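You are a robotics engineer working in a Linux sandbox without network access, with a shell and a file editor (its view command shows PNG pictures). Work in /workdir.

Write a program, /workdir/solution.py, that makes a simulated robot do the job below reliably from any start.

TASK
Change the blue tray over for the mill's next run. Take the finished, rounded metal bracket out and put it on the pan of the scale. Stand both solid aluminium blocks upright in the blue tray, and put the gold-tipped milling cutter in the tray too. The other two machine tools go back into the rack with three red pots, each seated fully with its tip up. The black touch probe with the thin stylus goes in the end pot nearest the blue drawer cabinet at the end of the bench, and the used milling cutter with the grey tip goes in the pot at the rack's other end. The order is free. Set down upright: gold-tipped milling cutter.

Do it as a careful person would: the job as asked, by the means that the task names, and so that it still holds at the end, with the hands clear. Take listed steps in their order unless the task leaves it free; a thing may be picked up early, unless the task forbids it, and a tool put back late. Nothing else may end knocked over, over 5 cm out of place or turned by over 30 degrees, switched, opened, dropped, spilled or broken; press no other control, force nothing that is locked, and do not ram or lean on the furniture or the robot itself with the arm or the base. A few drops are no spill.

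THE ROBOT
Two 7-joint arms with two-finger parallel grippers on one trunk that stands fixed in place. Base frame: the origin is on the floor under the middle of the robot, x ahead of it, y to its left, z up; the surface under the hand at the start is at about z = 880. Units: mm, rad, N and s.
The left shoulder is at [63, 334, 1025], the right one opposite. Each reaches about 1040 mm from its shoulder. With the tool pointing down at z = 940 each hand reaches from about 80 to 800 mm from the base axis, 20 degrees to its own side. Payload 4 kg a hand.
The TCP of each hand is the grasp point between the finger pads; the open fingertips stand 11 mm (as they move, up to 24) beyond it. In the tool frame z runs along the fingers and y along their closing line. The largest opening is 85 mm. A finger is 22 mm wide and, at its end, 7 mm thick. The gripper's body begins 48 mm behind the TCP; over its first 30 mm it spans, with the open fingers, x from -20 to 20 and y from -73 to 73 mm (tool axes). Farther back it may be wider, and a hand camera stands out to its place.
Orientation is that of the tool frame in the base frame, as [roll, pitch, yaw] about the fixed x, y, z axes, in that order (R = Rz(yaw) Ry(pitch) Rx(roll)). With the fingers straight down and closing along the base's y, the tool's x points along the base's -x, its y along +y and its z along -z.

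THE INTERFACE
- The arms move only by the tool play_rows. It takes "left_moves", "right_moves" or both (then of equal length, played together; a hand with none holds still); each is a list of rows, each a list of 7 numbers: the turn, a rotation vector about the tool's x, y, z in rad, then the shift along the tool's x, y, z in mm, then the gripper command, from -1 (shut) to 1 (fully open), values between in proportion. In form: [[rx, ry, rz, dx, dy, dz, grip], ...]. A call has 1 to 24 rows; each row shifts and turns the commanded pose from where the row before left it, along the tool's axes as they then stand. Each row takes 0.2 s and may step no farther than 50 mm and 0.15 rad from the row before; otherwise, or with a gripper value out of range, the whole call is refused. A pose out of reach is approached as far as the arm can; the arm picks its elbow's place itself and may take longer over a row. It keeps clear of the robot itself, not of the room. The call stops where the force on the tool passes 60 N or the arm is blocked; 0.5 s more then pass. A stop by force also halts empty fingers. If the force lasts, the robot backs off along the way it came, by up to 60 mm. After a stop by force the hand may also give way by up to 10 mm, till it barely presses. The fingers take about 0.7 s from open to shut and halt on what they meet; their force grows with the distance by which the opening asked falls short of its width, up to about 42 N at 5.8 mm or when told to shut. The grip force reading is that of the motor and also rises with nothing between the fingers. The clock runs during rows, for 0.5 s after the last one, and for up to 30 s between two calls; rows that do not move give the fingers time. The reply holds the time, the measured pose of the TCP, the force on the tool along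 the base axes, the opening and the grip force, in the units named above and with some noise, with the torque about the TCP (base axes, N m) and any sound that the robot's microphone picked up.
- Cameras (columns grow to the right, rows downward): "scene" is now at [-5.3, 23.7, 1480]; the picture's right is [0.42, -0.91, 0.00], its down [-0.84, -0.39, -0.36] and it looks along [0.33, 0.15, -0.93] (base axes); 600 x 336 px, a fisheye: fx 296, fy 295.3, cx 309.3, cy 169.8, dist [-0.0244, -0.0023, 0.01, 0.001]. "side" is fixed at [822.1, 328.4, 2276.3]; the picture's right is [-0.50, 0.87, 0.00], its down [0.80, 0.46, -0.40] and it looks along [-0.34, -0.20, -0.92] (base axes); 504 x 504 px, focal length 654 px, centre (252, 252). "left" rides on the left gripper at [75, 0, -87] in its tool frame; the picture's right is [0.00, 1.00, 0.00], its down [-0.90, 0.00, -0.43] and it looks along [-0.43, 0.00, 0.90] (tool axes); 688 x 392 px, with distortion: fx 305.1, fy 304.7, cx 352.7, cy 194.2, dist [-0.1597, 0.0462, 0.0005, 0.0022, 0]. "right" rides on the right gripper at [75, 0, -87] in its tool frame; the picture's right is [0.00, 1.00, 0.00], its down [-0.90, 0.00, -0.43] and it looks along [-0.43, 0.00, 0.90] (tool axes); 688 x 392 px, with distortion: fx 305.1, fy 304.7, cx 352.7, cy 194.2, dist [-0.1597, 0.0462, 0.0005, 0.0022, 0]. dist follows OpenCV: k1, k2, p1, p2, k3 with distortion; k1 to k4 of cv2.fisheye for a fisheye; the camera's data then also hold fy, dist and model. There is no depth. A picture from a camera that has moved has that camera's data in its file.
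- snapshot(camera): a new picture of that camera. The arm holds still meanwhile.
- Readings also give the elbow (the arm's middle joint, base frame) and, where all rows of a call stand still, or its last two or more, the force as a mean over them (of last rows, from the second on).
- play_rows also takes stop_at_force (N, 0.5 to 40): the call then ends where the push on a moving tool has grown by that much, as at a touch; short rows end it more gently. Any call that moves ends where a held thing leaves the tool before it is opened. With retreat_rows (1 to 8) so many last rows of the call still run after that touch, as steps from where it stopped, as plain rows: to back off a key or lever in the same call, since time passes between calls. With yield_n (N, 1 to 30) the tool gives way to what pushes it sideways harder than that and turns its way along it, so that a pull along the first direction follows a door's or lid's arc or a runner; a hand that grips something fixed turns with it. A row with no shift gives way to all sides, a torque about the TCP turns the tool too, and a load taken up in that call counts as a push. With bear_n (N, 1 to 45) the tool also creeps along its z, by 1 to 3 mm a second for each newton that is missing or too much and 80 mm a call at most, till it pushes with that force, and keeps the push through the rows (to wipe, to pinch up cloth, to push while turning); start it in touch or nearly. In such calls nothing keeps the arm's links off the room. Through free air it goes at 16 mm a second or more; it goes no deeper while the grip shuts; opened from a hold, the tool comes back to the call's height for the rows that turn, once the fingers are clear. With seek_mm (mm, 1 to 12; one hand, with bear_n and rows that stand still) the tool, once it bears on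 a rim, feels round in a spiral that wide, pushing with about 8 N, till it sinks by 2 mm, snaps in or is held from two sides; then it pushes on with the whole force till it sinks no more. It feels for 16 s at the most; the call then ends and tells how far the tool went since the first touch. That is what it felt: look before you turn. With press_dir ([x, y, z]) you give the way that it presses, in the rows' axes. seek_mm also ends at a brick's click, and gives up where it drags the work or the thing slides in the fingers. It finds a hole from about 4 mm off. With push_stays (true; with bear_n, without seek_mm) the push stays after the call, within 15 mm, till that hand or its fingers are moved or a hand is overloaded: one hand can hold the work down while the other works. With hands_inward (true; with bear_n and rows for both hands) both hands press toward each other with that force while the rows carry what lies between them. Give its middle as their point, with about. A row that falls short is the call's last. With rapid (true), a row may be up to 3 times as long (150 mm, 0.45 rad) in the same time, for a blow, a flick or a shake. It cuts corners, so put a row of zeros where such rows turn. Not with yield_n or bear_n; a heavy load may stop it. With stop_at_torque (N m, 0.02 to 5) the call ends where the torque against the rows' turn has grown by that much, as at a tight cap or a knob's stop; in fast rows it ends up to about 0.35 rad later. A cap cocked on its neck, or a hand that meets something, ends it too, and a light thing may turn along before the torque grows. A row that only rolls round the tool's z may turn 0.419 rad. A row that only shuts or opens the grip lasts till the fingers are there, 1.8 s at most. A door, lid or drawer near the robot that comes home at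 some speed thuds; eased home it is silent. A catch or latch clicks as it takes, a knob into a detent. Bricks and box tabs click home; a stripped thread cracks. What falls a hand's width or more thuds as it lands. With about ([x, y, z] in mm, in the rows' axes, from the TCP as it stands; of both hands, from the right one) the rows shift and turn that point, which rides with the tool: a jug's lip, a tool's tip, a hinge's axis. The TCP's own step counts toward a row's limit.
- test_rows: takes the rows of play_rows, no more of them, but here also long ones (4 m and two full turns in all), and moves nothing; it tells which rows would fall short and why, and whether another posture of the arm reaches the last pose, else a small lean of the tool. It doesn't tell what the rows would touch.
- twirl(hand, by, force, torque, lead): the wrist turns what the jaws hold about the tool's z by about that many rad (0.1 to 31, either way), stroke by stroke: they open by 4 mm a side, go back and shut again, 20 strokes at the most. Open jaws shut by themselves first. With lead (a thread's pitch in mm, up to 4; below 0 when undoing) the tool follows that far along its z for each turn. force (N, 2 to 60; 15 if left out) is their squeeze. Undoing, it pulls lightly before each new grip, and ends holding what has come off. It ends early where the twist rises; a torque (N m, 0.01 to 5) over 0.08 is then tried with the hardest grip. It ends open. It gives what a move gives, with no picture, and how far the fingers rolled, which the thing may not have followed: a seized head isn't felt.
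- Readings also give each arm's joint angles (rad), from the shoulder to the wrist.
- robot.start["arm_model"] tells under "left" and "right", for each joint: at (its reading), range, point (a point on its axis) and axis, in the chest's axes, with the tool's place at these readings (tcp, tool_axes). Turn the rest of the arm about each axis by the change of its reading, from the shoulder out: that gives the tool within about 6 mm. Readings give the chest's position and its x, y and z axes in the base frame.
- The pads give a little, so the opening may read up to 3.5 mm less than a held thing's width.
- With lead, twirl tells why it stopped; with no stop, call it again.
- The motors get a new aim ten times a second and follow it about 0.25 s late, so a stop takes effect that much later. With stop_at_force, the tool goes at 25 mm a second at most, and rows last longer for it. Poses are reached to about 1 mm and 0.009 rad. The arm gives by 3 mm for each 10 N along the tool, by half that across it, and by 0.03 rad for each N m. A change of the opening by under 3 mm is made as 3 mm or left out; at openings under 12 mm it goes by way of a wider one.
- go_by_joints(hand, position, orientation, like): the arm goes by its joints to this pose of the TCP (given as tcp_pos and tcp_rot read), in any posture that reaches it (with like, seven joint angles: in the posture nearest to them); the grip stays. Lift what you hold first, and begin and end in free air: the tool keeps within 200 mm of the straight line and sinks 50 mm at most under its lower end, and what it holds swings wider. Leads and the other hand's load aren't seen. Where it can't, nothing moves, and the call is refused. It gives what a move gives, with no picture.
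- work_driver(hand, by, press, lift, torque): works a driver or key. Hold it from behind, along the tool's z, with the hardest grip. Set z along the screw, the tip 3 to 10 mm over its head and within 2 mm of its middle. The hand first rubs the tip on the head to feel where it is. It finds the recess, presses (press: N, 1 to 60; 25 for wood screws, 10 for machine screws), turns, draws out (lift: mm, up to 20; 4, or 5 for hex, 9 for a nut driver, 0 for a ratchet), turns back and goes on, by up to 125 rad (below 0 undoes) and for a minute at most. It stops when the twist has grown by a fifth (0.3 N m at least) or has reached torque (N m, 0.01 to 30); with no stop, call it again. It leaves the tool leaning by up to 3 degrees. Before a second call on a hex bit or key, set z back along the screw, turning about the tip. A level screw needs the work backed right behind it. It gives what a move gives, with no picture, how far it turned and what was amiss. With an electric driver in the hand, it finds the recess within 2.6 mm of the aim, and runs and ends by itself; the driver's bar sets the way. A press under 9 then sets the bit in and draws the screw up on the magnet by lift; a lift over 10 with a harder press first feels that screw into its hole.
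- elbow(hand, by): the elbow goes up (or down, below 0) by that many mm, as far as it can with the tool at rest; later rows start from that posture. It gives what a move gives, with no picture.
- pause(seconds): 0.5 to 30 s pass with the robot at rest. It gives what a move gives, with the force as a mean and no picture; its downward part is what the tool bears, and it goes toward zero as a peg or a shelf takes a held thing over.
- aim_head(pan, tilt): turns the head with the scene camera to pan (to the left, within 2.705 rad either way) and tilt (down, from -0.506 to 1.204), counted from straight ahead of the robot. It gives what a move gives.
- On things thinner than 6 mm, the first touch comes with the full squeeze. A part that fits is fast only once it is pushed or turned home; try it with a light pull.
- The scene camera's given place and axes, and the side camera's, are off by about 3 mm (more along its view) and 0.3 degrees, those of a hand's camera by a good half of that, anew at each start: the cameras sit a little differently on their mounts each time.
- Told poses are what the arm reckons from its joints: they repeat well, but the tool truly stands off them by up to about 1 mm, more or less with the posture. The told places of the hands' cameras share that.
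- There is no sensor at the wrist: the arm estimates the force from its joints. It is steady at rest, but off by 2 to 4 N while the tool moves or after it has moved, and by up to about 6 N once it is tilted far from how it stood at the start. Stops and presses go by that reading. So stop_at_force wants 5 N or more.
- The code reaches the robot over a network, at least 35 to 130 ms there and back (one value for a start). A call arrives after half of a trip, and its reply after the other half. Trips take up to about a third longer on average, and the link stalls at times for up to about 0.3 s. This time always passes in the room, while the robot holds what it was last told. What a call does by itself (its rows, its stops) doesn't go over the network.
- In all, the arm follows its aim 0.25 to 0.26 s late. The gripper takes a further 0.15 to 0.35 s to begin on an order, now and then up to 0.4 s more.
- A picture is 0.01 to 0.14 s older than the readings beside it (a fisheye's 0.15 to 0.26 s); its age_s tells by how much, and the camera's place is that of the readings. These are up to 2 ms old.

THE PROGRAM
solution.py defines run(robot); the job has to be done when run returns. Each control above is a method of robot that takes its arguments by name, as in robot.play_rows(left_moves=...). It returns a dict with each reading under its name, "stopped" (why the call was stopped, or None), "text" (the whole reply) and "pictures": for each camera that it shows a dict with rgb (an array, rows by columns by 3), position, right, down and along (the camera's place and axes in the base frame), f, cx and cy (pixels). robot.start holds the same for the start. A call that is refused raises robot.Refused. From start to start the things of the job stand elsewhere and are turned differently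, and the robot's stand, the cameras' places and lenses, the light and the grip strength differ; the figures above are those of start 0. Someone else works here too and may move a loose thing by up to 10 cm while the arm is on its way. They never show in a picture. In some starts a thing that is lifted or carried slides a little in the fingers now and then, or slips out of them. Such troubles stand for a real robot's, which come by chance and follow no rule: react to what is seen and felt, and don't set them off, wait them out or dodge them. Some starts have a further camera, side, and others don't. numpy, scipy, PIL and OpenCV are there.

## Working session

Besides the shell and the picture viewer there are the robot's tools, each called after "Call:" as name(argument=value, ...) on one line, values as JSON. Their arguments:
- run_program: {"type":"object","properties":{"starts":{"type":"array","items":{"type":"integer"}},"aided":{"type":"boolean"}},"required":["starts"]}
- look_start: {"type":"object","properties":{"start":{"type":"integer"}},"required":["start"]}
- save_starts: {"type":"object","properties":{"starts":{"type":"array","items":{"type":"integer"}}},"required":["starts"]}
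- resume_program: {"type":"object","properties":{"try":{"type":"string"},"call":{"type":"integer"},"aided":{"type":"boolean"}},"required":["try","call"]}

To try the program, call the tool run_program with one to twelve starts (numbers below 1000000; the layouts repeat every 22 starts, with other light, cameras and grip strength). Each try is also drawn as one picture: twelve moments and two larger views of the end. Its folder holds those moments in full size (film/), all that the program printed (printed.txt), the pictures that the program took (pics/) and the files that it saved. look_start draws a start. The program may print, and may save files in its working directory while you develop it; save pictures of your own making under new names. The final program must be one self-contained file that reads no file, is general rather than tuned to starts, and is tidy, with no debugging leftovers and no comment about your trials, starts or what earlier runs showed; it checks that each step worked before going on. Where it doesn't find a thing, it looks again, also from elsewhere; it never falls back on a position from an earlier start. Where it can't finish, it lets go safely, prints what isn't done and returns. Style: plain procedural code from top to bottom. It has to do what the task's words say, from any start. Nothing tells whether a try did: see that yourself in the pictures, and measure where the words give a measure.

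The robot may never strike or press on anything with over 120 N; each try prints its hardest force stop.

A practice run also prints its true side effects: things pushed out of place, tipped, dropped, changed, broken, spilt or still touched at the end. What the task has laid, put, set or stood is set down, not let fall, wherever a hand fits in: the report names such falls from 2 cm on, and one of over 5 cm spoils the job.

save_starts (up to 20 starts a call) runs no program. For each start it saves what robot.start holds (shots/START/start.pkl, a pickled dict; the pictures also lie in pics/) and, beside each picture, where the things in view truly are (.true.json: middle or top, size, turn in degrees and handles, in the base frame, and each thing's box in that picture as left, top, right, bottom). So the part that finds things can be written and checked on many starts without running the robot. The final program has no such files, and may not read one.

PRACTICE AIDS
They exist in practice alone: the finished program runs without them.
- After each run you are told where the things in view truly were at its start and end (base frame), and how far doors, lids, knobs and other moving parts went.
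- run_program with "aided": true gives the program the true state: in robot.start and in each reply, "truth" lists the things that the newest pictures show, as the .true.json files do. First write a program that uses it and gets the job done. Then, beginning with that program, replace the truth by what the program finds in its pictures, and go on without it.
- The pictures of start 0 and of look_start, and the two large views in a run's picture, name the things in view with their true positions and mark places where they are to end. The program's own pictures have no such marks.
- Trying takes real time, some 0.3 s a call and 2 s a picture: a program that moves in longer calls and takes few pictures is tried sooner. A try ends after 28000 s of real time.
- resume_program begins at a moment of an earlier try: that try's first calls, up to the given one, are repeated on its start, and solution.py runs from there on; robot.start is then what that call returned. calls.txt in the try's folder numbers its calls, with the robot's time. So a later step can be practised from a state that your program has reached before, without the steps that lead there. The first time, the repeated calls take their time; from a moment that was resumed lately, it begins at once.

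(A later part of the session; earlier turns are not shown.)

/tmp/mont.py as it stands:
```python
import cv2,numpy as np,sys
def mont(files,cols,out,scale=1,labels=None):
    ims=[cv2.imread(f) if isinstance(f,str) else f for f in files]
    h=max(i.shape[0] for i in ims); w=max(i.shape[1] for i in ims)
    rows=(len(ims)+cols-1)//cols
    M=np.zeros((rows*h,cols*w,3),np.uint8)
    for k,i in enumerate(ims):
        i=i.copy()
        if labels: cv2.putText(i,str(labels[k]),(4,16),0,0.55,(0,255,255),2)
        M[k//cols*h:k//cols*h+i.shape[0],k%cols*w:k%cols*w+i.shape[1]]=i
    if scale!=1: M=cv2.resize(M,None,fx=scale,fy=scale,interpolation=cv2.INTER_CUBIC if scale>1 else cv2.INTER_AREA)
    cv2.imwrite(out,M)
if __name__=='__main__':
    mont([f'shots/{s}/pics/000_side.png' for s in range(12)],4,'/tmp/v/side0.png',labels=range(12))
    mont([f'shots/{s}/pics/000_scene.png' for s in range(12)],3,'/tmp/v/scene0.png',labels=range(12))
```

Call:
run_program(starts=[500,501,502,503,504,505,506,507,508,509,510,511])

```text
start 500: the program ran to its end; ended at 617 s after 223 calls; force stops 0; side effects: none; picture: runs/021_start500/film.png
truly, at the start (base frame, mm): milled bracket middle [527.0, -50.0, 932.0], turned 90.0 degrees; parts scale pan top [537.0, 480.0, 985.0], turned 90.0 degrees; aluminium block middle [291.0, 416.0, 930.0], turned 124.0 degrees; parts tray top [527.0, -50.0, 884.0], turned 92.0 degrees; aluminium block middle [499.0, 242.0, 930.0], turned 27.0 degrees; used milling cutter middle [755.0, 21.0, 951.0], turned 103.0 degrees; right tool rack pot top [240.0, 70.0, 892.0], turned 90.0 degrees; touch probe middle [671.0, 275.0, 958.0], turned 179.0 degrees; left tool rack pot top [240.0, -170.0, 892.0], turned 90.0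 degrees; gold-tipped milling cutter middle [240.0, -50.0, 964.0], turned 90.0 degrees; parts tray middle [527.0, -50.0, 910.0], turned 92.0 degrees; oil brush middle [280.0, -400.0, 979.0], turned 90.0 degrees; brush pot middle [280.0, -400.0, 935.0], turned 90.0 degrees; oil dish middle [450.0, -380.0, 898.0], turned 90.0 degrees; parts scale middle [557.0, 480.0, 1090.0], turned 90.0 degrees
truly, at the end (base frame, mm): milled bracket middle [538.0, 469.0, 1033.0], turned 90.0 degrees; parts scale pan top [537.0, 480.0, 985.0], turned 90.0 degrees; aluminium block middle [523.0, 48.0, 934.0], turned -177.0 degrees; parts tray top [527.0, -50.0, 884.0], turned 92.0 degrees; aluminium block middle [534.0, -146.0, 934.0], turned 2.0 degrees; used milling cutter middle [240.0, 68.0, 964.0], turned 13.0 degrees; right tool rack pot top [240.0, 70.0, 892.0], turned 90.0 degrees; touch probe middle [240.0, -171.0, 971.0], turned 29.0 degrees; left tool rack pot top [240.0, -170.0, 892.0], turned 90.0 degrees; gold-tipped milling cutter middle [566.0, -46.0, 955.0], turned 153.0 degrees; lid middle [310.0, -810.0, 1063.0], turned 90.0 degrees; measuring jug middle [300.0, -600.0, 952.0], turned 110.0 degrees; oil brush middle [280.0, -400.0, 979.0], turned 90.0 degrees; coolant concentrate bottle middle [310.0, -810.0, 974.0], turned 90.0 degrees; brush pot middle [280.0, -400.0, 935.0], turned 90.0 degrees
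truly, parts that move: height gauge slider slides from 0 (shut) to 160 (open) mm: 2.3 at the start, 2.3 to 2.3 on the way, 2.3 at the end; parts scale tare button slides from 0 (shut) to 2 (open) mm: -0 at the start, -0 to -0 on the way, -0 at the end
The tray is changed over.
sim 617 s, real 1264 s, 42 pictures brl fil usl sel ser gol prl

start 501: the program ran to its end; ended at 527 s after 199 calls; force stops 0; side effects: none; picture: runs/021_start501/film.png
truly, at the start (base frame, mm): milled bracket middle [567.0, -200.0, 932.0], turned 90.0 degrees; parts scale pan top [577.0, 330.0, 985.0], turned 90.0 degrees; aluminium block middle [290.0, 139.0, 930.0], turned 43.0 degrees; parts tray top [567.0, -200.0, 884.0], turned 92.0 degrees; aluminium block middle [454.0, 65.0, 930.0], turned -179.0 degrees; used milling cutter middle [753.0, -130.0, 951.0], turned -178.0 degrees; right tool rack pot top [290.0, -80.0, 892.0], turned 90.0 degrees; touch probe middle [641.0, 62.0, 958.0], turned 169.0 degrees; left tool rack pot top [290.0, -320.0, 892.0], turned 90.0 degrees; gold-tipped milling cutter middle [290.0, -200.0, 964.0], turned 90.0 degrees; parts tray middle [567.0, -200.0, 910.0], turned 92.0 degrees; parts scale middle [597.0, 330.0, 1090.0], turned 90.0 degrees; oil brush middle [330.0, -550.0, 979.0], turned 90.0 degrees; brush pot middle [330.0, -550.0, 935.0], turned 90.0 degrees; oil dish middle [500.0, -530.0, 898.0], turned 90.0 degrees
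truly, at the end (base frame, mm): milled bracket middle [580.0, 332.0, 1033.0], turned -89.0 degrees; parts scale pan top [577.0, 330.0, 985.0], turned 90.0 degrees; aluminium block middle [561.0, -107.0, 934.0], turned 1.0 degrees; parts tray top [567.0, -200.0, 884.0], turned 92.0 degrees; aluminium block middle [573.0, -297.0, 934.0], turned -178.0 degrees; used milling cutter middle [290.0, -79.0, 964.0], turned 122.0 degrees; right tool rack pot top [290.0, -80.0, 892.0], turned 90.0 degrees; touch probe middle [290.0, -320.0, 971.0], turned 109.0 degrees; left tool rack pot top [290.0, -320.0, 892.0], turned 90.0 degrees; gold-tipped milling cutter middle [528.0, -201.0, 955.0], turned 0.0 degrees; oil brush middle [330.0, -550.0, 979.0], turned 90.0 degrees; brush pot middle [330.0, -550.0, 935.0], turned 90.0 degrees; measuring jug middle [350.0, -750.0, 952.0], turned 110.0 degrees
truly, parts that move: height gauge slider slides from 0 (shut) to 160 (open) mm: 2.3 at the start, 2.3 to 2.3 on the way, 2.3 at the end; parts scale tare button slides from 0 (shut) to 2 (open) mm: -0 at the start, -0 to -0 on the way, -0 at the end
The tray is changed over.
sim 527 s, real 978 s, 38 pictures brl fir ser usr prl gor

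start 502: the program ran to its end; ended at 485 s after 191 calls; force stops 0; side effects: none; picture: runs/021_start502/film.png
truly, at the start (base frame, mm): milled bracket middle [522.0, -100.0, 932.0], turned 90.0 degrees; parts scale pan top [532.0, 430.0, 985.0], turned 90.0 degrees; aluminium block middle [249.0, 231.0, 930.0], turned -73.0 degrees; parts tray top [522.0, -100.0, 884.0], turned 92.0 degrees; aluminium block middle [407.0, 169.0, 930.0], turned -172.0 degrees; used milling cutter middle [701.0, 28.0, 951.0], turned -180.0 degrees; right tool rack pot top [240.0, 20.0, 892.0], turned 90.0 degrees; touch probe middle [630.0, 146.0, 958.0], turned -62.0 degrees; left tool rack pot top [240.0, -220.0, 892.0], turned 90.0 degrees; gold-tipped milling cutter middle [240.0, -100.0, 964.0], turned 90.0 degrees; parts tray middle [522.0, -100.0, 910.0], turned 92.0 degrees; oil brush middle [280.0, -450.0, 979.0], turned 90.0 degrees; parts scale middle [552.0, 430.0, 1090.0], turned 90.0 degrees; brush pot middle [280.0, -450.0, 935.0], turned 90.0 degrees; oil dish middle [450.0, -430.0, 898.0], turned 90.0 degrees
truly, at the end (base frame, mm): milled bracket middle [536.0, 428.0, 1033.0], turned 121.0 degrees; parts scale pan top [532.0, 430.0, 985.0], turned 90.0 degrees; aluminium block middle [525.0, -195.0, 934.0], turned -178.0 degrees; parts tray top [522.0, -100.0, 884.0], turned 92.0 degrees; aluminium block middle [523.0, -5.0, 934.0], turned -178.0 degrees; used milling cutter middle [239.0, 20.0, 964.0], turned -177.0 degrees; right tool rack pot top [240.0, 20.0, 892.0], turned 90.0 degrees; touch probe middle [239.0, -221.0, 971.0], turned -2.0 degrees; left tool rack pot top [240.0, -220.0, 892.0], turned 90.0 degrees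; gold-tipped milling cutter middle [560.0, -96.0, 955.0], turned 32.0 degrees; measuring jug middle [300.0, -650.0, 952.0], turned 110.0 degrees; oil brush middle [280.0, -450.0, 979.0], turned 90.0 degrees; lid middle [310.0, -860.0, 1063.0], turned 90.0 degrees; brush pot middle [280.0, -450.0, 935.0], turned 90.0 degrees; coolant concentrate bottle middle [310.0, -860.0, 974.0], turned 90.0 degrees
truly, parts that move: parts scale tare button slides from 0 (shut) to 2 (open) mm: -0 at the start, -0 to -0 on the way, -0 at the end
The tray is changed over.
sim 485 s, real 926 s, 38 pictures brl fil ser usl prr gor

start 503: the program ran to its end; ended at 530 s after 193 calls; force stops 0; side effects: none; picture: runs/021_start503/film.png
truly, at the start (base frame, mm): milled bracket middle [470.0, -49.0, 932.0], turned 90.0 degrees; parts scale pan top [480.0, 481.0, 985.0], turned 90.0 degrees; aluminium block middle [223.0, 322.0, 930.0], turned 83.0 degrees; parts tray top [470.0, -49.0, 884.0], turned 92.0 degrees; aluminium block middle [373.0, 195.0, 930.0], turned 35.0 degrees; used milling cutter middle [737.0, -49.0, 951.0], turned -13.0 degrees; right tool rack pot top [240.0, -30.0, 892.0], turned 90.0 degrees; touch probe middle [650.0, 139.0, 958.0], turned 35.0 degrees; left tool rack pot top [240.0, -270.0, 892.0], turned 90.0 degrees; gold-tipped milling cutter middle [240.0, -150.0, 964.0], turned 90.0 degrees; oil brush middle [280.0, -500.0, 979.0], turned 90.0 degrees; brush pot middle [280.0, -500.0, 935.0], turned 90.0 degrees; oil dish middle [450.0, -480.0, 898.0], turned 90.0 degrees; parts scale middle [500.0, 481.0, 1090.0], turned 90.0 degrees; parts tray middle [470.0, -49.0, 910.0], turned 92.0 degrees; measuring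 jug middle [300.0, -700.0, 952.0], turned 110.0 degrees
truly, at the end (base frame, mm): milled bracket middle [482.0, 482.0, 1033.0], turned 90.0 degrees; parts scale pan top [480.0, 481.0, 985.0], turned 90.0 degrees; aluminium block middle [477.0, -146.0, 934.0], turned 2.0 degrees; parts tray top [470.0, -49.0, 884.0], turned 92.0 degrees; aluminium block middle [464.0, 47.0, 934.0], turned 3.0 degrees; used milling cutter middle [242.0, -30.0, 964.0], turned 107.0 degrees; right tool rack pot top [240.0, -30.0, 892.0], turned 90.0 degrees; touch probe middle [240.0, -271.0, 971.0], turned -145.0 degrees; left tool rack pot top [240.0, -270.0, 892.0], turned 90.0 degrees; gold-tipped milling cutter middle [429.0, -52.0, 955.0], turned 2.0 degrees; oil brush middle [280.0, -500.0, 979.0], turned 90.0 degrees; measuring jug middle [300.0, -700.0, 952.0], turned 110.0 degrees; brush pot middle [280.0, -500.0, 935.0], turned 90.0 degrees; lid middle [310.0, -910.0, 1063.0], turned 90.0 degrees
truly, parts that move: height gauge slider slides from 0 (shut) to 160 (open) mm: 2.3 at the start, 2.3 to 2.3 on the way, 2.3 at the end; parts scale tare button slides from 0 (shut) to 2 (open) mm: -0 at the start, -0 to -0 on the way, -0 at the end
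The tray is changed over.
sim 530 s, real 1022 s, 38 pictures brl fir sel usr prr gor

start 504: the program ran to its end; ended at 533 s after 201 calls; force stops 0; side effects: none; picture: runs/021_start504/film.png
truly, at the start (base frame, mm): milled bracket middle [470.0, -47.0, 932.0], turned 90.0 degrees; parts scale pan top [480.0, 483.0, 985.0], turned 90.0 degrees; aluminium block middle [235.0, 359.0, 930.0], turned 89.0 degrees; parts tray top [470.0, -47.0, 884.0], turned 92.0 degrees; aluminium block middle [361.0, 216.0, 930.0], turned -100.0 degrees; used milling cutter middle [663.0, 75.0, 951.0], turned -20.0 degrees; right tool rack pot top [240.0, 20.0, 892.0], turned 90.0 degrees; touch probe middle [557.0, 238.0, 958.0], turned -65.0 degrees; left tool rack pot top [240.0, -220.0, 892.0], turned 90.0 degrees; gold-tipped milling cutter middle [240.0, -100.0, 964.0], turned 90.0 degrees; parts tray middle [470.0, -47.0, 910.0], turned 92.0 degrees; parts scale middle [500.0, 483.0, 1090.0], turned 90.0 degrees
truly, at the end (base frame, mm): milled bracket middle [458.0, 420.0, 1033.0], turned 120.0 degrees; parts scale pan top [480.0, 483.0, 985.0], turned 90.0 degrees; aluminium block middle [466.0, 51.0, 934.0], turned -178.0 degrees; aluminium block middle [474.0, -143.0, 934.0], turned -178.0 degrees; used milling cutter middle [240.0, 18.0, 964.0], turned -50.0 degrees; right tool rack pot top [240.0, 20.0, 892.0], turned 90.0 degrees; touch probe middle [241.0, -220.0, 971.0], turned 56.0 degrees; left tool rack pot top [240.0, -220.0, 892.0], turned 90.0 degrees; gold-tipped milling cutter middle [472.0, -46.0, 955.0], turned 92.0 degrees; measuring jug middle [300.0, -650.0, 952.0], turned 110.0 degrees; oil brush middle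 [280.0, -450.0, 979.0], turned 90.0 degrees; lid middle [310.0, -860.0, 1063.0], turned 90.0 degrees; brush pot middle [280.0, -450.0, 935.0], turned 90.0 degrees; coolant concentrate bottle middle [310.0, -860.0, 974.0], turned 90.0 degrees
truly, parts that move: height gauge slider slides from 0 (shut) to 160 (open) mm: 2.3 at the start, 2.3 to 2.3 on the way, 2.3 at the end; parts scale tare button slides from 0 (shut) to 2 (open) mm: -0 at the start, -0 to -0 on the way, -0 at the end
The tray is changed over.
sim 533 s, real 996 s, 39 pictures brl fil ser usl prr gol

start 505: the program ran to its end; ended at 608 s after 214 calls; force stops 0; side effects: none; picture: runs/021_start505/film.png
truly, at the start (base frame, mm): milled bracket middle [601.0, -250.0, 932.0], turned 90.0 degrees; parts scale pan top [611.0, 280.0, 985.0], turned 90.0 degrees; aluminium block middle [436.0, -170.0, 930.0], turned 87.0 degrees; parts tray top [601.0, -250.0, 884.0], turned 92.0 degrees; aluminium block middle [541.0, 24.0, 930.0], turned -48.0 degrees; used milling cutter middle [813.0, -213.0, 951.0], turned -29.0 degrees; right tool rack pot top [290.0, -130.0, 892.0], turned 90.0 degrees; touch probe middle [794.0, -44.0, 958.0], turned 61.0 degrees; left tool rack pot top [290.0, -370.0, 892.0], turned 90.0 degrees; gold-tipped milling cutter middle [290.0, -250.0, 964.0], turned 90.0 degrees; parts scale middle [631.0, 280.0, 1090.0], turned 90.0 degrees; parts tray middle [601.0, -250.0, 910.0], turned 92.0 degrees; oil brush middle [330.0, -600.0, 979.0], turned 90.0 degrees; brush pot middle [330.0, -600.0, 935.0], turned 90.0 degrees; oil dish middle [500.0, -580.0, 898.0], turned 90.0 degrees
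truly, at the end (base frame, mm): milled bracket middle [634.0, 222.0, 1033.0], turned -120.0 degrees; parts scale pan top [611.0, 280.0, 985.0], turned 90.0 degrees; aluminium block middle [608.0, -345.0, 934.0], turned 3.0 degrees; parts tray top [601.0, -250.0, 884.0], turned 92.0 degrees; aluminium block middle [597.0, -152.0, 934.0], turned -178.0 degrees; used milling cutter middle [290.0, -131.0, 964.0], turned -119.0 degrees; right tool rack pot top [290.0, -130.0, 892.0], turned 90.0 degrees; touch probe middle [289.0, -370.0, 971.0], turned 121.0 degrees; left tool rack pot top [290.0, -370.0, 892.0], turned 90.0 degrees; gold-tipped milling cutter middle [559.0, -250.0, 955.0], turned 152.0 degrees; oil brush middle [330.0, -600.0, 979.0], turned 90.0 degrees; brush pot middle [330.0, -600.0, 935.0], turned 90.0 degrees; measuring jug middle [350.0, -800.0, 952.0], turned 110.0 degrees
truly, parts that move: parts scale tare button slides from 0 (shut) to 2 (open) mm: -0 at the start, -0 to -0 on the way, -0 at the end; height gauge slider slides from 0 (shut) to 160 (open) mm: 2.3 at the start, 2.3 to 2.3 on the way, 2.3 at the end
The tray is changed over.
sim 608 s, real 1134 s, 42 pictures brr ser usr prr fil fir gor

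start 506: the program ran to its end; ended at 664 s after 235 calls; force stops 0; side effects: none; picture: runs/021_start506/film.png
truly, at the start (base frame, mm): milled bracket middle [470.0, -146.0, 932.0], turned 90.0 degrees; parts scale pan top [480.0, 384.0, 985.0], turned 90.0 degrees; aluminium block middle [304.0, 106.0, 930.0], turned 43.0 degrees; parts tray top [470.0, -146.0, 884.0], turned 92.0 degrees; aluminium block middle [503.0, 125.0, 930.0], turned 38.0 degrees; used milling cutter middle [656.0, -162.0, 951.0], turned -65.0 degrees; right tool rack pot top [240.0, -80.0, 892.0], turned 90.0 degrees; touch probe middle [625.0, 21.0, 958.0], turned -171.0 degrees; left tool rack pot top [240.0, -320.0, 892.0], turned 90.0 degrees; gold-tipped milling cutter middle [240.0, -200.0, 964.0], turned 90.0 degrees; parts tray middle [470.0, -146.0, 910.0], turned 92.0 degrees; parts scale middle [500.0, 384.0, 1090.0], turned 90.0 degrees; oil brush middle [280.0, -550.0, 979.0], turned 90.0 degrees; oil dish middle [450.0, -530.0, 898.0], turned 90.0 degrees; brush pot middle [280.0, -550.0, 935.0], turned 90.0 degrees
truly, at the end (base frame, mm): milled bracket middle [476.0, 380.0, 1033.0], turned 90.0 degrees; parts scale pan top [480.0, 384.0, 985.0], turned 90.0 degrees; aluminium block middle [474.0, -246.0, 934.0], turned 2.0 degrees; parts tray top [470.0, -146.0, 884.0], turned 92.0 degrees; aluminium block middle [467.0, -50.0, 934.0], turned 2.0 degrees; used milling cutter middle [240.0, -79.0, 964.0], turned 25.0 degrees; right tool rack pot top [240.0, -80.0, 892.0], turned 90.0 degrees; touch probe middle [239.0, -321.0, 971.0], turned 99.0 degrees; left tool rack pot top [240.0, -320.0, 892.0], turned 90.0 degrees; gold-tipped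 milling cutter middle [432.0, -151.0, 955.0], turned 2.0 degrees; oil brush middle [280.0, -550.0, 979.0], turned 90.0 degrees; brush pot middle [280.0, -550.0, 935.0], turned 90.0 degrees; measuring jug middle [300.0, -750.0, 952.0], turned 110.0 degrees; lid middle [310.0, -960.0, 1063.0], turned 90.0 degrees
truly, parts that move: height gauge slider slides from 0 (shut) to 160 (open) mm: 2.3 at the start, 2.3 to 2.3 on the way, 2.3 at the end; parts scale tare button slides from 0 (shut) to 2 (open) mm: -0 at the start, -0 to -0 on the way, -0 at the end
182    !! missing ['bracket']
199    !! missing ['bracket']
228    !! missing ['bracket']
251    !! missing ['bracket']
274    !! missing ['bracket']
300    !! missing ['bracket']
Not done: bracket
sim 664 s, real 1155 s, 45 pictures brl fir sel usr prr gor

start 507: the program ran to its end; ended at 528 s after 191 calls; force stops 0; side effects: none; picture: runs/021_start507/film.png
truly, at the start (base frame, mm): milled bracket middle [470.0, -83.0, 932.0], turned 90.0 degrees; parts scale pan top [480.0, 447.0, 985.0], turned 90.0 degrees; aluminium block middle [214.0, 128.0, 930.0], turned -85.0 degrees; parts tray top [470.0, -83.0, 884.0], turned 92.0 degrees; aluminium block middle [456.0, 148.0, 930.0], turned 0.0 degrees; used milling cutter middle [704.0, -9.0, 951.0], turned 100.0 degrees; right tool rack pot top [240.0, -30.0, 892.0], turned 90.0 degrees; touch probe middle [634.0, 192.0, 958.0], turned 151.0 degrees; left tool rack pot top [240.0, -270.0, 892.0], turned 90.0 degrees; gold-tipped milling cutter middle [240.0, -150.0, 964.0], turned 90.0 degrees; parts tray middle [470.0, -83.0, 910.0], turned 92.0 degrees; oil brush middle [280.0, -500.0, 979.0], turned 90.0 degrees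; brush pot middle [280.0, -500.0, 935.0], turned 90.0 degrees; parts scale middle [500.0, 447.0, 1090.0], turned 90.0 degrees; oil dish middle [450.0, -480.0, 898.0], turned 90.0 degrees
truly, at the end (base frame, mm): milled bracket middle [485.0, 446.0, 1033.0], turned 90.0 degrees; parts scale pan top [480.0, 447.0, 985.0], turned 90.0 degrees; aluminium block middle [474.0, -179.0, 934.0], turned 2.0 degrees; parts tray top [470.0, -83.0, 884.0], turned 92.0 degrees; aluminium block middle [466.0, 13.0, 934.0], turned 2.0 degrees; used milling cutter middle [240.0, -29.0, 964.0], turned -140.0 degrees; right tool rack pot top [240.0, -30.0, 892.0], turned 90.0 degrees; touch probe middle [240.0, -270.0, 971.0], turned -30.0 degrees; left tool rack pot top [240.0, -270.0, 892.0], turned 90.0 degrees; gold-tipped milling cutter middle [428.0, -81.0, 955.0], turned 2.0 degrees; oil brush middle [280.0, -500.0, 979.0], turned 90.0 degrees; measuring jug middle [300.0, -700.0, 952.0], turned 110.0 degrees; brush pot middle [280.0, -500.0, 935.0], turned 90.0 degrees; lid middle [310.0, -910.0, 1063.0], turned 90.0 degrees
truly, parts that move: height gauge slider slides from 0 (shut) to 160 (open) mm: 2.3 at the start, 2.3 to 2.3 on the way, 2.3 at the end; parts scale tare button slides from 0 (shut) to 2 (open) mm: -0 at the start, -0 to -0 on the way, -0 at the end
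The tray is changed over.
sim 528 s, real 1003 s, 38 pictures brl fil ser usr prr gor

start 508: the program ran to its end; ended at 590 s after 227 calls; force stops 0; side effects: none; picture: runs/021_start508/film.png
truly, at the start (base frame, mm): milled bracket middle [570.0, -148.0, 932.0], turned 90.0 degrees; parts scale pan top [580.0, 382.0, 985.0], turned 90.0 degrees; aluminium block middle [418.0, 55.0, 930.0], turned 3.0 degrees; parts tray top [570.0, -148.0, 884.0], turned 92.0 degrees; aluminium block middle [563.0, 125.0, 930.0], turned 64.0 degrees; used milling cutter middle [745.0, -133.0, 951.0], turned 123.0 degrees; right tool rack pot top [340.0, -80.0, 892.0], turned 90.0 degrees; touch probe middle [703.0, 94.0, 958.0], turned -50.0 degrees; left tool rack pot top [340.0, -320.0, 892.0], turned 90.0 degrees; gold-tipped milling cutter middle [340.0, -200.0, 964.0], turned 90.0 degrees; parts tray middle [570.0, -148.0, 910.0], turned 92.0 degrees; oil brush middle [380.0, -550.0, 979.0], turned 90.0 degrees; parts scale middle [600.0, 382.0, 1090.0], turned 90.0 degrees; brush pot middle [380.0, -550.0, 935.0], turned 90.0 degrees; oil dish middle [550.0, -530.0, 898.0], turned 90.0 degrees
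truly, at the end (base frame, mm): milled bracket middle [581.0, 380.0, 1033.0], turned -90.0 degrees; parts scale pan top [580.0, 382.0, 985.0], turned 90.0 degrees; aluminium block middle [571.0, -243.0, 934.0], turned 2.0 degrees; parts tray top [570.0, -147.0, 884.0], turned 92.0 degrees; aluminium block middle [567.0, -52.0, 934.0], turned 2.0 degrees; used milling cutter middle [341.0, -82.0, 964.0], turned 63.0 degrees; right tool rack pot top [340.0, -80.0, 892.0], turned 90.0 degrees; touch probe middle [340.0, -319.0, 971.0], turned -136.0 degrees; left tool rack pot top [340.0, -320.0, 892.0], turned 90.0 degrees; gold-tipped milling cutter middle [571.0, -146.0, 955.0], turned 92.0 degrees; oil brush middle [380.0, -550.0, 979.0], turned 90.0 degrees; brush pot middle [380.0, -550.0, 935.0], turned 90.0 degrees; measuring jug middle [400.0, -750.0, 952.0], turned 110.0 degrees
truly, parts that move: height gauge slider slides from 0 (shut) to 160 (open) mm: 2.3 at the start, 2.3 to 2.3 on the way, 2.3 at the end; parts scale tare button slides from 0 (shut) to 2 (open) mm: -0 at the start, -0 to -0 on the way, -0 at the end
126    !! stop move stopped in row 9 (left hand): the held thing left the tool; the commanded pose is now the measured one
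126    !! lost bracket [ 570.55 -145.47  981.28   -1.57   -0.      0.  ]
The tray is changed over.
sim 590 s, real 1076 s, 45 pictures brl brl fir fir sel usr prr gor

start 509: the program ran to its end; ended at 536 s after 198 calls; force stops 0; side effects: none; picture: runs/021_start509/film.png
truly, at the start (base frame, mm): milled bracket middle [470.0, 2.0, 932.0], turned 90.0 degrees; parts scale pan top [480.0, 532.0, 985.0], turned 90.0 degrees; aluminium block middle [289.0, 268.0, 930.0], turned -32.0 degrees; parts tray top [470.0, 2.0, 884.0], turned 92.0 degrees; aluminium block middle [446.0, 236.0, 930.0], turned 94.0 degrees; used milling cutter middle [694.0, 55.0, 951.0], turned -5.0 degrees; right tool rack pot top [240.0, 20.0, 892.0], turned 90.0 degrees; touch probe middle [550.0, 254.0, 958.0], turned -143.0 degrees; left tool rack pot top [240.0, -220.0, 892.0], turned 90.0 degrees; gold-tipped milling cutter middle [240.0, -100.0, 964.0], turned 90.0 degrees; parts tray middle [470.0, 2.0, 910.0], turned 92.0 degrees; parts scale middle [500.0, 532.0, 1090.0], turned 90.0 degrees; oil brush middle [280.0, -450.0, 979.0], turned 90.0 degrees
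truly, at the end (base frame, mm): milled bracket middle [484.0, 533.0, 1033.0], turned 90.0 degrees; parts scale pan top [480.0, 532.0, 985.0], turned 90.0 degrees; aluminium block middle [474.0, -95.0, 934.0], turned -178.0 degrees; parts tray top [470.0, 2.0, 884.0], turned 92.0 degrees; aluminium block middle [466.0, 99.0, 934.0], turned 1.0 degrees; used milling cutter middle [242.0, 21.0, 964.0], turned -5.0 degrees; right tool rack pot top [240.0, 20.0, 892.0], turned 90.0 degrees; touch probe middle [241.0, -221.0, 971.0], turned 97.0 degrees; left tool rack pot top [240.0, -220.0, 892.0], turned 90.0 degrees; gold-tipped milling cutter middle [509.0, 1.0, 955.0], turned 152.0 degrees; measuring jug middle [300.0, -650.0, 952.0], turned 110.0 degrees; oil brush middle [280.0, -450.0, 979.0], turned 90.0 degrees; lid middle [310.0, -860.0, 1063.0], turned 90.0 degrees; brush pot middle [280.0, -450.0, 935.0], turned 90.0 degrees; coolant concentrate bottle middle [310.0, -860.0, 974.0], turned 90.0 degrees
truly, parts that move: height gauge slider slides from 0 (shut) to 160 (open) mm: 2.3 at the start, 2.3 to 2.3 on the way, 2.3 at the end; parts scale tare button slides from 0 (shut) to 2 (open) mm: -0 at the start, -0 to -0 on the way, -0 at the end
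The tray is changed over.
sim 536 s, real 985 s, 38 pictures brl fil sel usl prl gol

start 510: the program ran to its end; ended at 1068 s after 369 calls; force stops 0; side effects: none; picture: runs/021_start510/film.png
truly, at the start (base frame, mm): milled bracket middle [660.0, -150.0, 932.0], turned 90.0 degrees; parts scale pan top [670.0, 380.0, 985.0], turned 90.0 degrees; aluminium block middle [418.0, 216.0, 930.0], turned 137.0 degrees; parts tray top [660.0, -150.0, 884.0], turned 92.0 degrees; aluminium block middle [567.0, 76.0, 930.0], turned -19.0 degrees; used milling cutter middle [826.0, -80.0, 951.0], turned 43.0 degrees; right tool rack pot top [390.0, -30.0, 892.0], turned 90.0 degrees; touch probe middle [716.0, 137.0, 958.0], turned 82.0 degrees; left tool rack pot top [390.0, -270.0, 892.0], turned 90.0 degrees; gold-tipped milling cutter middle [390.0, -150.0, 964.0], turned 90.0 degrees; oil brush middle [430.0, -500.0, 979.0], turned 90.0 degrees; parts tray middle [660.0, -150.0, 910.0], turned 92.0 degrees; brush pot middle [430.0, -500.0, 935.0], turned 90.0 degrees
truly, at the end (base frame, mm): milled bracket middle [681.0, 324.0, 1033.0], turned 61.0 degrees; parts scale pan top [670.0, 380.0, 985.0], turned 90.0 degrees; aluminium block middle [658.0, -52.0, 934.0], turned 2.0 degrees; parts tray top [660.0, -150.0, 884.0], turned 92.0 degrees; aluminium block middle [664.0, -245.0, 934.0], turned 3.0 degrees; used milling cutter middle [388.0, -29.0, 964.0], turned -16.0 degrees; right tool rack pot top [390.0, -30.0, 892.0], turned 90.0 degrees; touch probe middle [391.0, -270.0, 971.0], turned -45.0 degrees; left tool rack pot top [390.0, -270.0, 892.0], turned 90.0 degrees; gold-tipped milling cutter middle [621.0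, -151.0, 955.0], turned 32.0 degrees; oil brush middle [430.0, -500.0, 979.0], turned 90.0 degrees
truly, parts that move: height gauge slider slides from 0 (shut) to 160 (open) mm: 2.3 at the start, 2.3 to 2.3 on the way, 2.3 at the end; parts scale tare button slides from 0 (shut) to 2 (open) mm: -0 at the start, -0 to -0 on the way, -0 at the end
254    !! lost probe [ 391.16 -271.97  961.6    -2.09   -0.      0.  ]
964    !! stop move stopped in row 6 (right hand): the held thing left the tool; the commanded pose is now the measured one
964    !! lost gold [ 390.62 -149.34  949.1     0.     -0.      0.  ]
The tray is changed over.
sim 1068 s, real 1581 s, 67 pictures usr prl prr brl brr brl sel ser fil fir gor gol

start 511: the program ran to its end; ended at 683 s after 237 calls; force stops 0; side effects: none; picture: runs/021_start511/film.png
truly, at the start (base frame, mm): milled bracket middle [572.0, -100.0, 932.0], turned 90.0 degrees; parts scale pan top [582.0, 430.0, 985.0], turned 90.0 degrees; aluminium block middle [239.0, 239.0, 930.0], turned 119.0 degrees; parts tray top [572.0, -100.0, 884.0], turned 92.0 degrees; aluminium block middle [372.0, 53.0, 930.0], turned -76.0 degrees; used milling cutter middle [737.0, 4.0, 951.0], turned -99.0 degrees; right tool rack pot top [240.0, 20.0, 892.0], turned 90.0 degrees; touch probe middle [637.0, 146.0, 958.0], turned -170.0 degrees; left tool rack pot top [240.0, -220.0, 892.0], turned 90.0 degrees; gold-tipped milling cutter middle [240.0, -100.0, 964.0], turned 90.0 degrees; oil brush middle [280.0, -450.0, 979.0], turned 90.0 degrees; brush pot middle [280.0, -450.0, 935.0], turned 90.0 degrees; oil dish middle [450.0, -430.0, 898.0], turned 90.0 degrees; measuring jug middle [300.0, -650.0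, 952.0], turned 110.0 degrees; parts tray middle [572.0, -100.0, 910.0], turned 92.0 degrees
truly, at the end (base frame, mm): milled bracket middle [585.0, 436.0, 1033.0], turned -89.0 degrees; parts scale pan top [582.0, 430.0, 985.0], turned 90.0 degrees; aluminium block middle [568.0, -4.0, 934.0], turned 2.0 degrees; aluminium block middle [579.0, -195.0, 934.0], turned -178.0 degrees; used milling cutter middle [241.0, 19.0, 964.0], turned -99.0 degrees; right tool rack pot top [240.0, 20.0, 892.0], turned 90.0 degrees; touch probe middle [722.0, 250.0, 906.0], turned 96.0 degrees; left tool rack pot top [240.0, -220.0, 892.0], turned 90.0 degrees; gold-tipped milling cutter middle [533.0, -97.0, 955.0], turned 32.0 degrees; measuring jug middle [300.0, -650.0, 952.0], turned 110.0 degrees; oil brush middle [280.0, -450.0, 979.0], turned 90.0 degrees; lid middle [310.0, -860.0, 1063.0], turned 90.0 degrees; brush pot middle [280.0, -450.0, 935.0], turned 90.0 degrees; coolant concentrate bottle middle [310.0, -860.0, 974.0], turned 90.0 degrees
truly, parts that move: parts scale tare button slides from 0 (shut) to 2 (open) mm: -0 at the start, -0 to -0 on the way, -0 at the end
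199    !! stop move stopped in row 8 (right hand): the held thing left the tool; the commanded pose is now the measured one
199    !! lost first block [374.98  51.83 962.8   -1.33   0.     0.  ]
517    !! stop move stopped in row 7 (right hand): the held thing left the tool; the commanded pose is now the measured one
517    !! lost probe [638.29 145.69 947.     0.    -0.01   0.01]
580      !! fallen probe score 0.45 share 0.82 [645.49 250.11 920.7    0.04   1.76  -0.  ]
580      !! fallen probe score 0.28 share 0.98 [670.85 280.79 935.92   0.     0.     0.31]
Not done: probe
sim 682 s, real 1180 s, 47 pictures brl fir fir fir sel usl prr gor
```

```bash
cd /workdir; cp -r dev dev_v21; cp solution.py dev_v21/solution_v21.py; sed -n 1,400p runs/021_start506/log.txt | awk '$1>=100 && $1<=200' | cut -c1-200; echo; awk '$1>=490' runs/021_start511/log.txt | cut -c1-200; cat /tmp/dd.py
```

```text
102 == bracket left lean 0.26 [ 472.   119.8 1007.   476.6  381.8  985.    -1.6] merit 24
115   pic 6 left look_closely bracket
115      also tray score 0.62 share 0.66 [ 470.5  -148.86  880.     -1.54    0.      0.  ]
115      near bracket score 0.61 share 1.00 [ 471.34 -146.64  884.     -1.57    0.      0.  ]
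115      far bracket score 0.61 share 1.00 [ 471.34 -146.64  884.     -1.57    0.      0.  ]
126      down [ 472.3 -154.4  962.5] F [-0.2, 1.7, 1.8] w 85.2 0.1  
126   pic 7 left look_closely bracket
126      near bracket score 0.54 share 0.99 [ 471.17 -144.96  884.     -1.57    0.      0.  ]
129      shut [ 470.8 -154.3  962.4] F [-0.3, 3.3, 1.4] w 15.9 30.6  
132      move [ 472.3 -154.8 1085.2] F [-0.2, 2.9, -12.0] w 15.9 30.5  
136      move [ 476.9  372.  1087.8] F [0.0, 0.9, -10.8] w 15.9 30.7  
137      move [ 477.1  373.  1083.3] F [-1.0, 1.3, -10.2] w 15.9 30.4  
138      move [ 475.9  372.2 1083.8] F [-0.4, 2.4, -9.5] w 15.9 30.9  
141      move [ 475.8  371.6 1063.5] F [0.6, 2.9, -7.7] w 15.9 30.8 stopped in row 12 (left hand): the force on the tool changed by as much as was asked; the commanded pose now lies on the row's line,
143      open [ 475.8  371.5 1063.5] F [0.2, 3.7, -1.5] w 37.6 0.1  
147   pic 8 left look_closely bracket
147      near bracket score 0.29 share 1.00 [477.11 381.42 985.    -1.57   0.     0.  ]
147      far bracket score 0.37 share 1.00 [549.69 322.68 985.    -1.58   0.     0.  ]
158   pic 9 scene survey 
158      near scale score 0.61 share 0.87 [476.64 381.76 880.     0.     0.     0.  ]
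158      near tray score 0.71 share 1.00 [ 468.9  -142.62  880.     -1.53    0.      0.  ]
158      near rack score 0.71 share 0.84 [ 238.72 -198.56  880.      1.57    0.      0.  ]
158      near gold score 0.60 share 1.00 [ 239.3  -198.86  893.      0.      0.      0.  ]
158      near probe score 0.51 share 1.00 [622.76  24.52 880.     0.     0.     0.  ]
158      near first block score 0.74 share 1.00 [303.12 108.   880.     0.73   0.     0.  ]
158      near second block score 0.67 share 1.00 [500.82 127.5  880.     0.65   0.     0.  ]
158      near used score 0.60 share 1.00 [ 653.48 -157.88  880.      0.      0.      0.  ]
158      near bracket score 0.24 share 1.00 [515.85 336.36 985.    -1.83   0.     0.  ]
158      far bracket score 0.52 share 0.97 [476.09 382.44 985.    -1.62   0.     0.  ]
158    closer look bracket
170   pic 10 left look_closely bracket
170      near bracket score 0.23 share 1.00 [476.26 381.1  985.    -1.54   0.     0.  ]
170      far bracket score 0.30 share 1.00 [546.7  343.41 985.    -1.84   0.     0.  ]
182    !! missing ['bracket']
186   pic 11 right find_missing 
186      discover bracket score 0.30 share 0.28 [ 340.35 -176.7   880.      2.33    0.      0.  ]
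199    !! missing ['bracket']

498   pic 35 right look_closely probe
498      near probe score 0.49 share 1.00 [637.26 145.13 880.     0.     0.    -0.  ]
498      far probe score 0.53 share 1.00 [636.88 145.01 880.     0.     0.    -0.  ]
512      down [636.8 145.3 965.7] F [-0.9, -2.0, 3.0] w 85.0 0.1  
512   pic 36 right look_closely probe
512      near probe score 0.60 share 1.00 [637.47 144.72 880.     0.     0.    -0.  ]
515      shut [637.  144.9 965.6] F [-1.1, -2.0, 2.6] w 42.7 30.7  
517      move [ 637.3  145.4 1032.6] F [-0.2, -2.4, 0.9] w 32.5 0.4 stopped in row 7 (right hand): the held thing left the tool; the commanded pose is now the measured one 
517    !! stop move stopped in row 7 (right hand): the held thing left the tool; the commanded pose is now the measured one
517    !! lost probe [638.29 145.69 947.     0.    -0.01   0.01]
519      open [ 637.3  145.4 1032.6] F [0.0, -2.5, 1.8] w 64.4 0.0  
523   pic 37 right look_closely probe
523      near probe score 0.00 share 1.00 [647.94 149.25 880.     0.     0.    -0.  ]
523      far probe score 0.29 share 1.00 [665.26 206.12 939.5    0.    -0.28   0.09]
543   pic 38 scene survey 
543      near scale score 0.51 share 0.93 [584.32 431.04 880.     0.     0.     0.  ]
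543      near tray score 0.57 share 0.75 [575.52 -94.86 880.    -1.53   0.     0.  ]
543      near rack score 0.62 share 0.67 [242.19 -95.5  880.     1.57   0.     0.  ]
543      near gold score 0.48 share 1.00 [242.26 -96.48 893.     0.     0.     0.  ]
543      far gold score 0.48 share 1.00 [242.26 -96.48 893.     0.     0.     0.  ]
543      near probe score -0.13 share 1.00 [646.63 131.83 880.     0.     0.     0.  ]
543      far probe score 0.13 share 0.88 [652.03 256.15 880.     0.     0.     0.  ]
543      near first block score 0.73 share 0.96 [ 581.41 -190.    884.     -3.11    0.      0.  ]
543      near second block score 0.68 share 0.96 [571.11   0.38 884.    -3.12   0.     0.  ]
543      near used score 0.57 share 1.00 [243.54  21.33 893.    -0.53   0.     0.  ]
543      near bracket score 0.48 share 0.94 [589.   442.66 985.     1.58   0.     0.  ]
543    closer look probe
554   pic 39 left look_closely probe
554      also tray score 0.79 share 0.78 [572.03 -98.06 880.    -1.53   0.     0.  ]
554      near probe score -0.02 share 1.00 [650.93 173.84 869.04   0.    -0.03   0.23]
554      far probe score 0.20 share 1.00 [662.77 167.53 941.72   1.69   0.5   -0.  ]
580   pic 40 left find_dropped probe
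580      !! fallen probe score 0.45 share 0.82 [645.49 250.11 920.7    0.04   1.76  -0.  ]
580      !! fallen probe score 0.28 share 0.98 [670.85 280.79 935.92   0.     0.     0.31]
614 == gold right lean 0.62 [387.5 -98.1 960.  532.1 -99.5 884.   -1. ] merit 4
636   pic 41 right look_closely gold
636      near gold score 0.68 share 1.00 [ 240.52 -100.81  893.      0.      0.     -0.  ]
636      far gold score 0.68 share 1.00 [ 240.52 -100.81  893.      0.      0.     -0.  ]
644      down [ 240.7 -100.7  978.7] F [-0.1, -1.8, 2.1] w 85.0 0.0  
644   pic 42 right look_closely gold
644      near gold score 0.61 share 1.00 [ 241.29 -100.82  893.      0.      0.     -0.  ]
647      shut [ 240.5 -100.9  978.7] F [-2.3, -1.7, 2.0] w 43.0 31.0  
650      move [ 241.8 -100.9 1045.3] F [-1.8, -0.3, -8.6] w 43.0 30.1  
652      move [ 531.7  -99.  1045.7] F [-2.8, -1.3, -6.7] w 43.0 31.0  
652   pic 43 scene deliver gold
652      near tray score 0.56 share 0.69 [575.87 -94.86 880.    -1.53   0.     0.  ]
652      far tray score 0.56 share 0.69 [575.87 -94.86 880.    -1.53   0.     0.  ]
652   pic 44 right look_at_load gold
652      load gold score 0.66 share 0.89 [532.44 -99.25 960.88   1.08   0.     0.  ]
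652      tip gold score 0.44 share 1.00 [ 530.58 -100.56  960.88    1.08    0.02    0.01]
657      move [530.4 -99.4 988.9] F [-1.2, -1.6, -8.0] w 43.0 30.2  
658      move [532.  -99.  988.7] F [-1.2, -2.3, -8.5] w 43.0 30.9  
661      move [531.9 -98.7 969.7] F [-1.0, -1.5, -3.2] w 43.0 30.2 stopped in row 10 (right hand): the force on the tool changed by as much as was asked; the commanded pose now lies on the row's line,
662      open [531.8 -98.7 969.7] F [-1.3, -0.1, 3.5] w 64.8 0.1  
666   pic 45 right look_closely gold
666      also tray score 0.65 share 0.61 [ 571.7  -100.75  880.     -1.53    0.      0.  ]
666      near gold score 0.55 share 1.00 [532.96 -98.07 884.     1.09   0.    -0.  ]
666      far gold score 0.55 share 1.00 [532.98 -97.99 884.     1.09   0.    -0.  ]
682   pic 46 scene survey 
682      near scale score 0.51 share 0.93 [584.32 431.04 880.     0.     0.     0.  ]
682      near tray score 0.58 share 0.75 [575.86 -94.83 880.    -1.53   0.     0.  ]
682      near rack score 0.69 share 0.83 [242.19 -95.82 880.     1.57   0.     0.  ]
682      near gold score 0.61 share 1.00 [536.68 -93.39 884.     1.09   0.     0.  ]
682      near first block score 0.73 share 0.96 [ 581.41 -190.    884.     -3.11    0.      0.  ]
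682      near second block score 0.68 share 0.96 [571.11   0.18 884.    -3.12   0.     0.  ]
682      near used score 0.58 share 1.00 [243.48  21.45 893.    -0.53   0.     0.  ]
682      near bracket score 0.49 share 0.94 [589.   442.9  985.     1.58   0.     0.  ]
import pickle,sys,cv2,numpy as np,glob
sys.path.insert(0,'/tmp'); sys.path.insert(0,'/workdir/dev')
from mont import mont
def data(run):
    D=pickle.load(open(run+'/data.pkl','rb'))
    for d in D: d['run']=run.split('/')[-1]
    return D
def rgb(d): return cv2.imdecode(d['pic']['png'],1)
def bgr(d): return rgb(d)[:,:,::-1].copy()
exec(''.join(open(f'/workdir/dev/{f}.py').read() for f in('p1_head','p0_dev','p2_plan','p2b_choose','p3a_looks','p3b_see','p4_move','p3c_find')))
def pic(d):
    c=dict(d['pic']); c['rgb']=rgb(d)
    for k in('position','right','down','along'): c[k]=np.array(c[k],float)
    return c
def tworld(d):
    world.clear(); world.update(d['world']); return true_world(d['truth'])
def alldata(pat='runs/01[12]_*'):
    return [d for r in sorted(glob.glob('/workdir/'+pat)) for d in data(r)]
_st=pickle.load(open('/workdir/shots/0/start.pkl','rb'))
for h in HANDS: arms[h]=make_arm(_st,h)
def setup(d):
    """world = truth (with remembered things), now = readings; gives the view"""
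    W=tworld(d); world.update(W); now.update(d['now']); return make_view(pic(d)),W
def overlay(view,name,t,im=None,k=2):
    if im is None: im=cv2.resize(view['rgb'][:,:,::-1],None,fx=k,fy=k,interpolation=cv2.INTER_CUBIC)
    P,w,sh=expected_marks(view,t['kind'],t['pose'],blockers_of(view,name))
    c,r=project(view,P@axes_of(t['pose']).T+t['pose'][:3])
    for a,b,x in zip(c,r,w): cv2.circle(im,(int((a+.5)*k),int((b+.5)*k)),1,(0,255,0) if x[:2].any() else (255,0,255) if x.sum()>0 else (0,255,255),-1)
    return im
```

View /workdir/runs/021_start511/film.png

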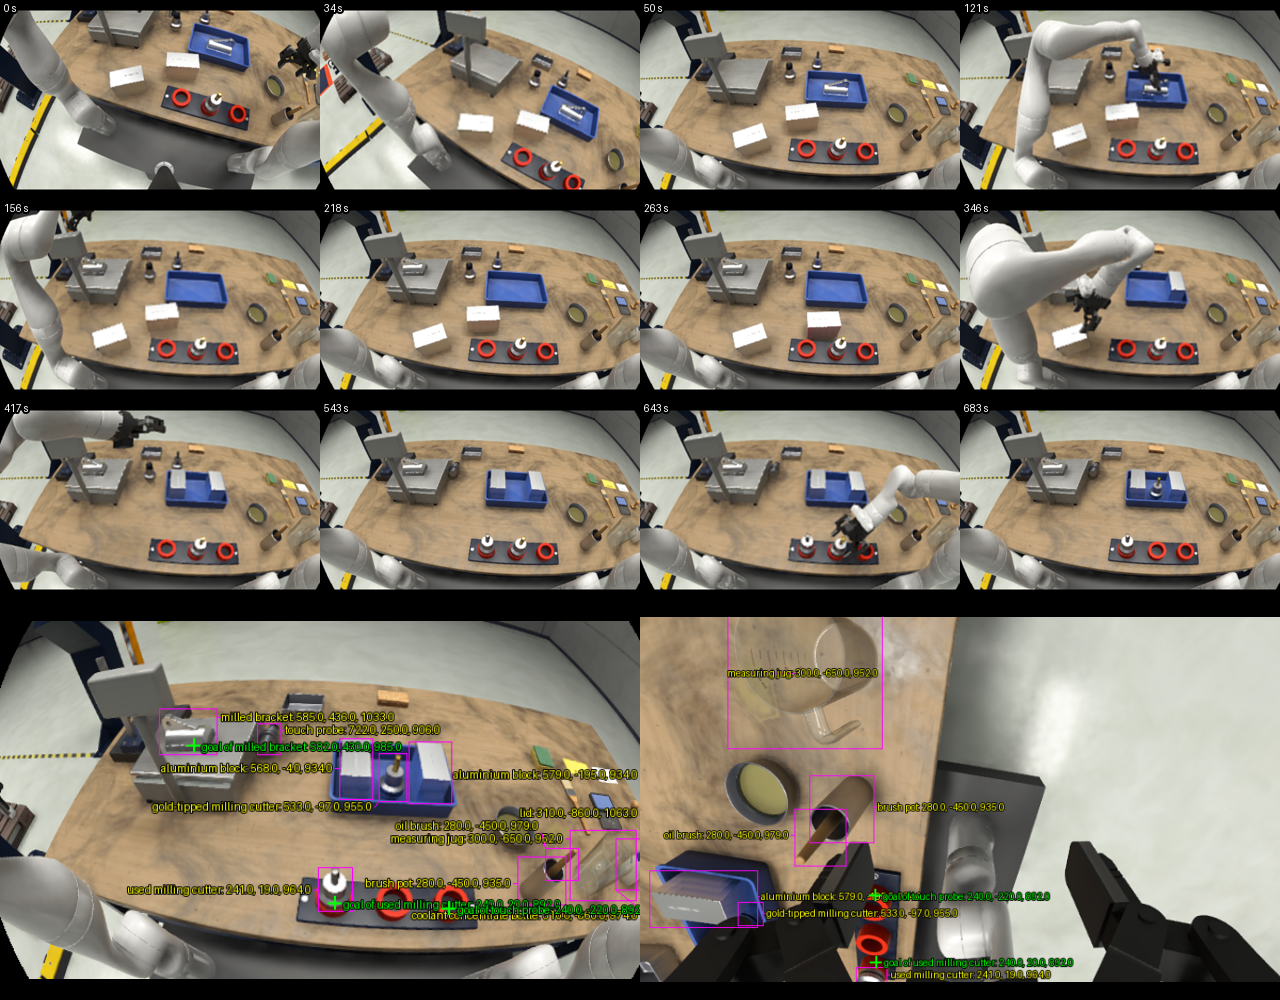

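```bash
cd /workdir; cat /tmp/slips.py; python3 /tmp/slips.py 2>&1 | tail -70
```

```text
import glob,re,sys
import numpy as np
for f in sorted(glob.glob('/workdir/runs/01[0-79]_*/log.txt')+glob.glob('/workdir/runs/02*/log.txt')):
    L=open(f).read().split('\n'); shut=None; done=False
    for i,l in enumerate(L):
        w=l.split()
        if len(w)>1 and w[1]=='shut': shut=int(w[0]); done=False; n=0; zs=l
        if len(w)>1 and w[1]=='move': n+=1
        if '!! lost' in l and not done:
            done=True
            name=' '.join(l.split('lost')[1].split('[')[0].split())
            p=np.array(re.findall(r'-?\d+\.?\d*',l.split('[',1)[1])[:3],float) if '[' in l else 0
            nxt=[m for m in L[i:i+25] if (' near '+name in m or ' far '+name in m)][:2]
            sc=[float(re.search(r'score (-?[\d.]+)',m).group(1)) for m in nxt if 'score' in m]
            print(f.split('/')[3],name.ljust(12),'t',int(w[0])-shut,'leg',n,p.round(),'after',sc)
014_start201 bracket      t 2 leg 1 [472.   3. 952.] after [0.56, 0.56]
014_start209 bracket      t 2 leg 1 [ 470. -119.  953.] after [0.62, 0.62]
014_start209 probe        t 14 leg 4 [ 238. -271.  956.] after [0.56, 0.56]
014_start209 gold         t 2 leg 1 [ 241. -152.  969.] after [0.72, 0.72]
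016_start234 bracket      t 2 leg 1 [716.  40. 939.] after [0.57, 0.57]
016_start234 gold         t 2 leg 1 [ 388. -199.  953.] after [0.5, 0.5]
016_start234 probe        t 4 leg 1 [ 853.  -44. 1060.] after [0.58, 0.58]
016_start234 probe        t 3 leg 1 [ 855.  -35. 1014.] after [0.01, 0.15]
017_start221 probe        t 10 leg 3 [ 321.  227. 1058.] after [-0.09, 0.29]
017_start221 probe        t 37 leg 18 [ 287.   67. 1059.] after [0.02, 0.2]
017_start223 probe        t 2 leg 1 [244. 416. 942.] after [0.48, 0.48]
019_start301 used         t 2 leg 1 [654. -98. 950.] after [0.59, 0.59]
019_start301 used         t 10 leg 4 [243. -28. 995.] after [0.27, 0.5]
019_start301 used         t 2 leg 1 [260. -65. 975.] after [0.46, 0.46]
019_start302 used         t 2 leg 1 [756.  26. 945.] after [0.61, 0.61]
019_start302 used         t 8 leg 3 [256.  67. 972.] after [0.32, 0.34]
019_start302 second block t 2 leg 1 [498. 247. 941.] after [0.67, 0.67]
019_start302 second block t 2 leg 1 [493. 253. 966.] after [0.7, 0.7]
019_start305 first block  t 2 leg 1 [378. 191. 958.] after [0.7, 0.7]
019_start306 used         t 2 leg 1 [663.  73. 942.] after [0.59, 0.59]
019_start306 used         t 18 leg 7 [ 241.   19. 1014.] after [0.63, 0.63]
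019_start306 probe        t 3 leg 1 [ 557.  239. 1002.] after [-0.03, 0.24]
019_start310 gold         t 1 leg 1 [ 338. -203.  941.] after [0.72, 0.72]
020_start400 first block  t 3 leg 1 [418. 216. 955.] after [0.74, 0.74]
020_start400 used         t 2 leg 1 [721. 144. 954.] after [-0.05, 0.72]
020_start401 probe        t 2 leg 1 [637. 146. 946.] after [0.61, 0.61]
020_start405 used         t 2 leg 1 [403.  31. 934.] after [0.62, 0.62]
020_start406 used         t 11 leg 3 [528. 137. 905.] after [0.7, 0.7]
021_start508 bracket      t 2 leg 1 [ 571. -145.  981.] after [0.62, 0.62]
021_start510 probe        t 7 leg 2 [ 391. -272.  962.] after [0.3, 0.63]
021_start510 gold         t 2 leg 1 [ 391. -149.  949.] after [0.53, 0.56]
021_start511 first block  t 3 leg 1 [375.  52. 963.] after [0.69, 0.69]
021_start511 probe        t 2 leg 1 [638. 146. 947.] after [0.0, 0.29]
```

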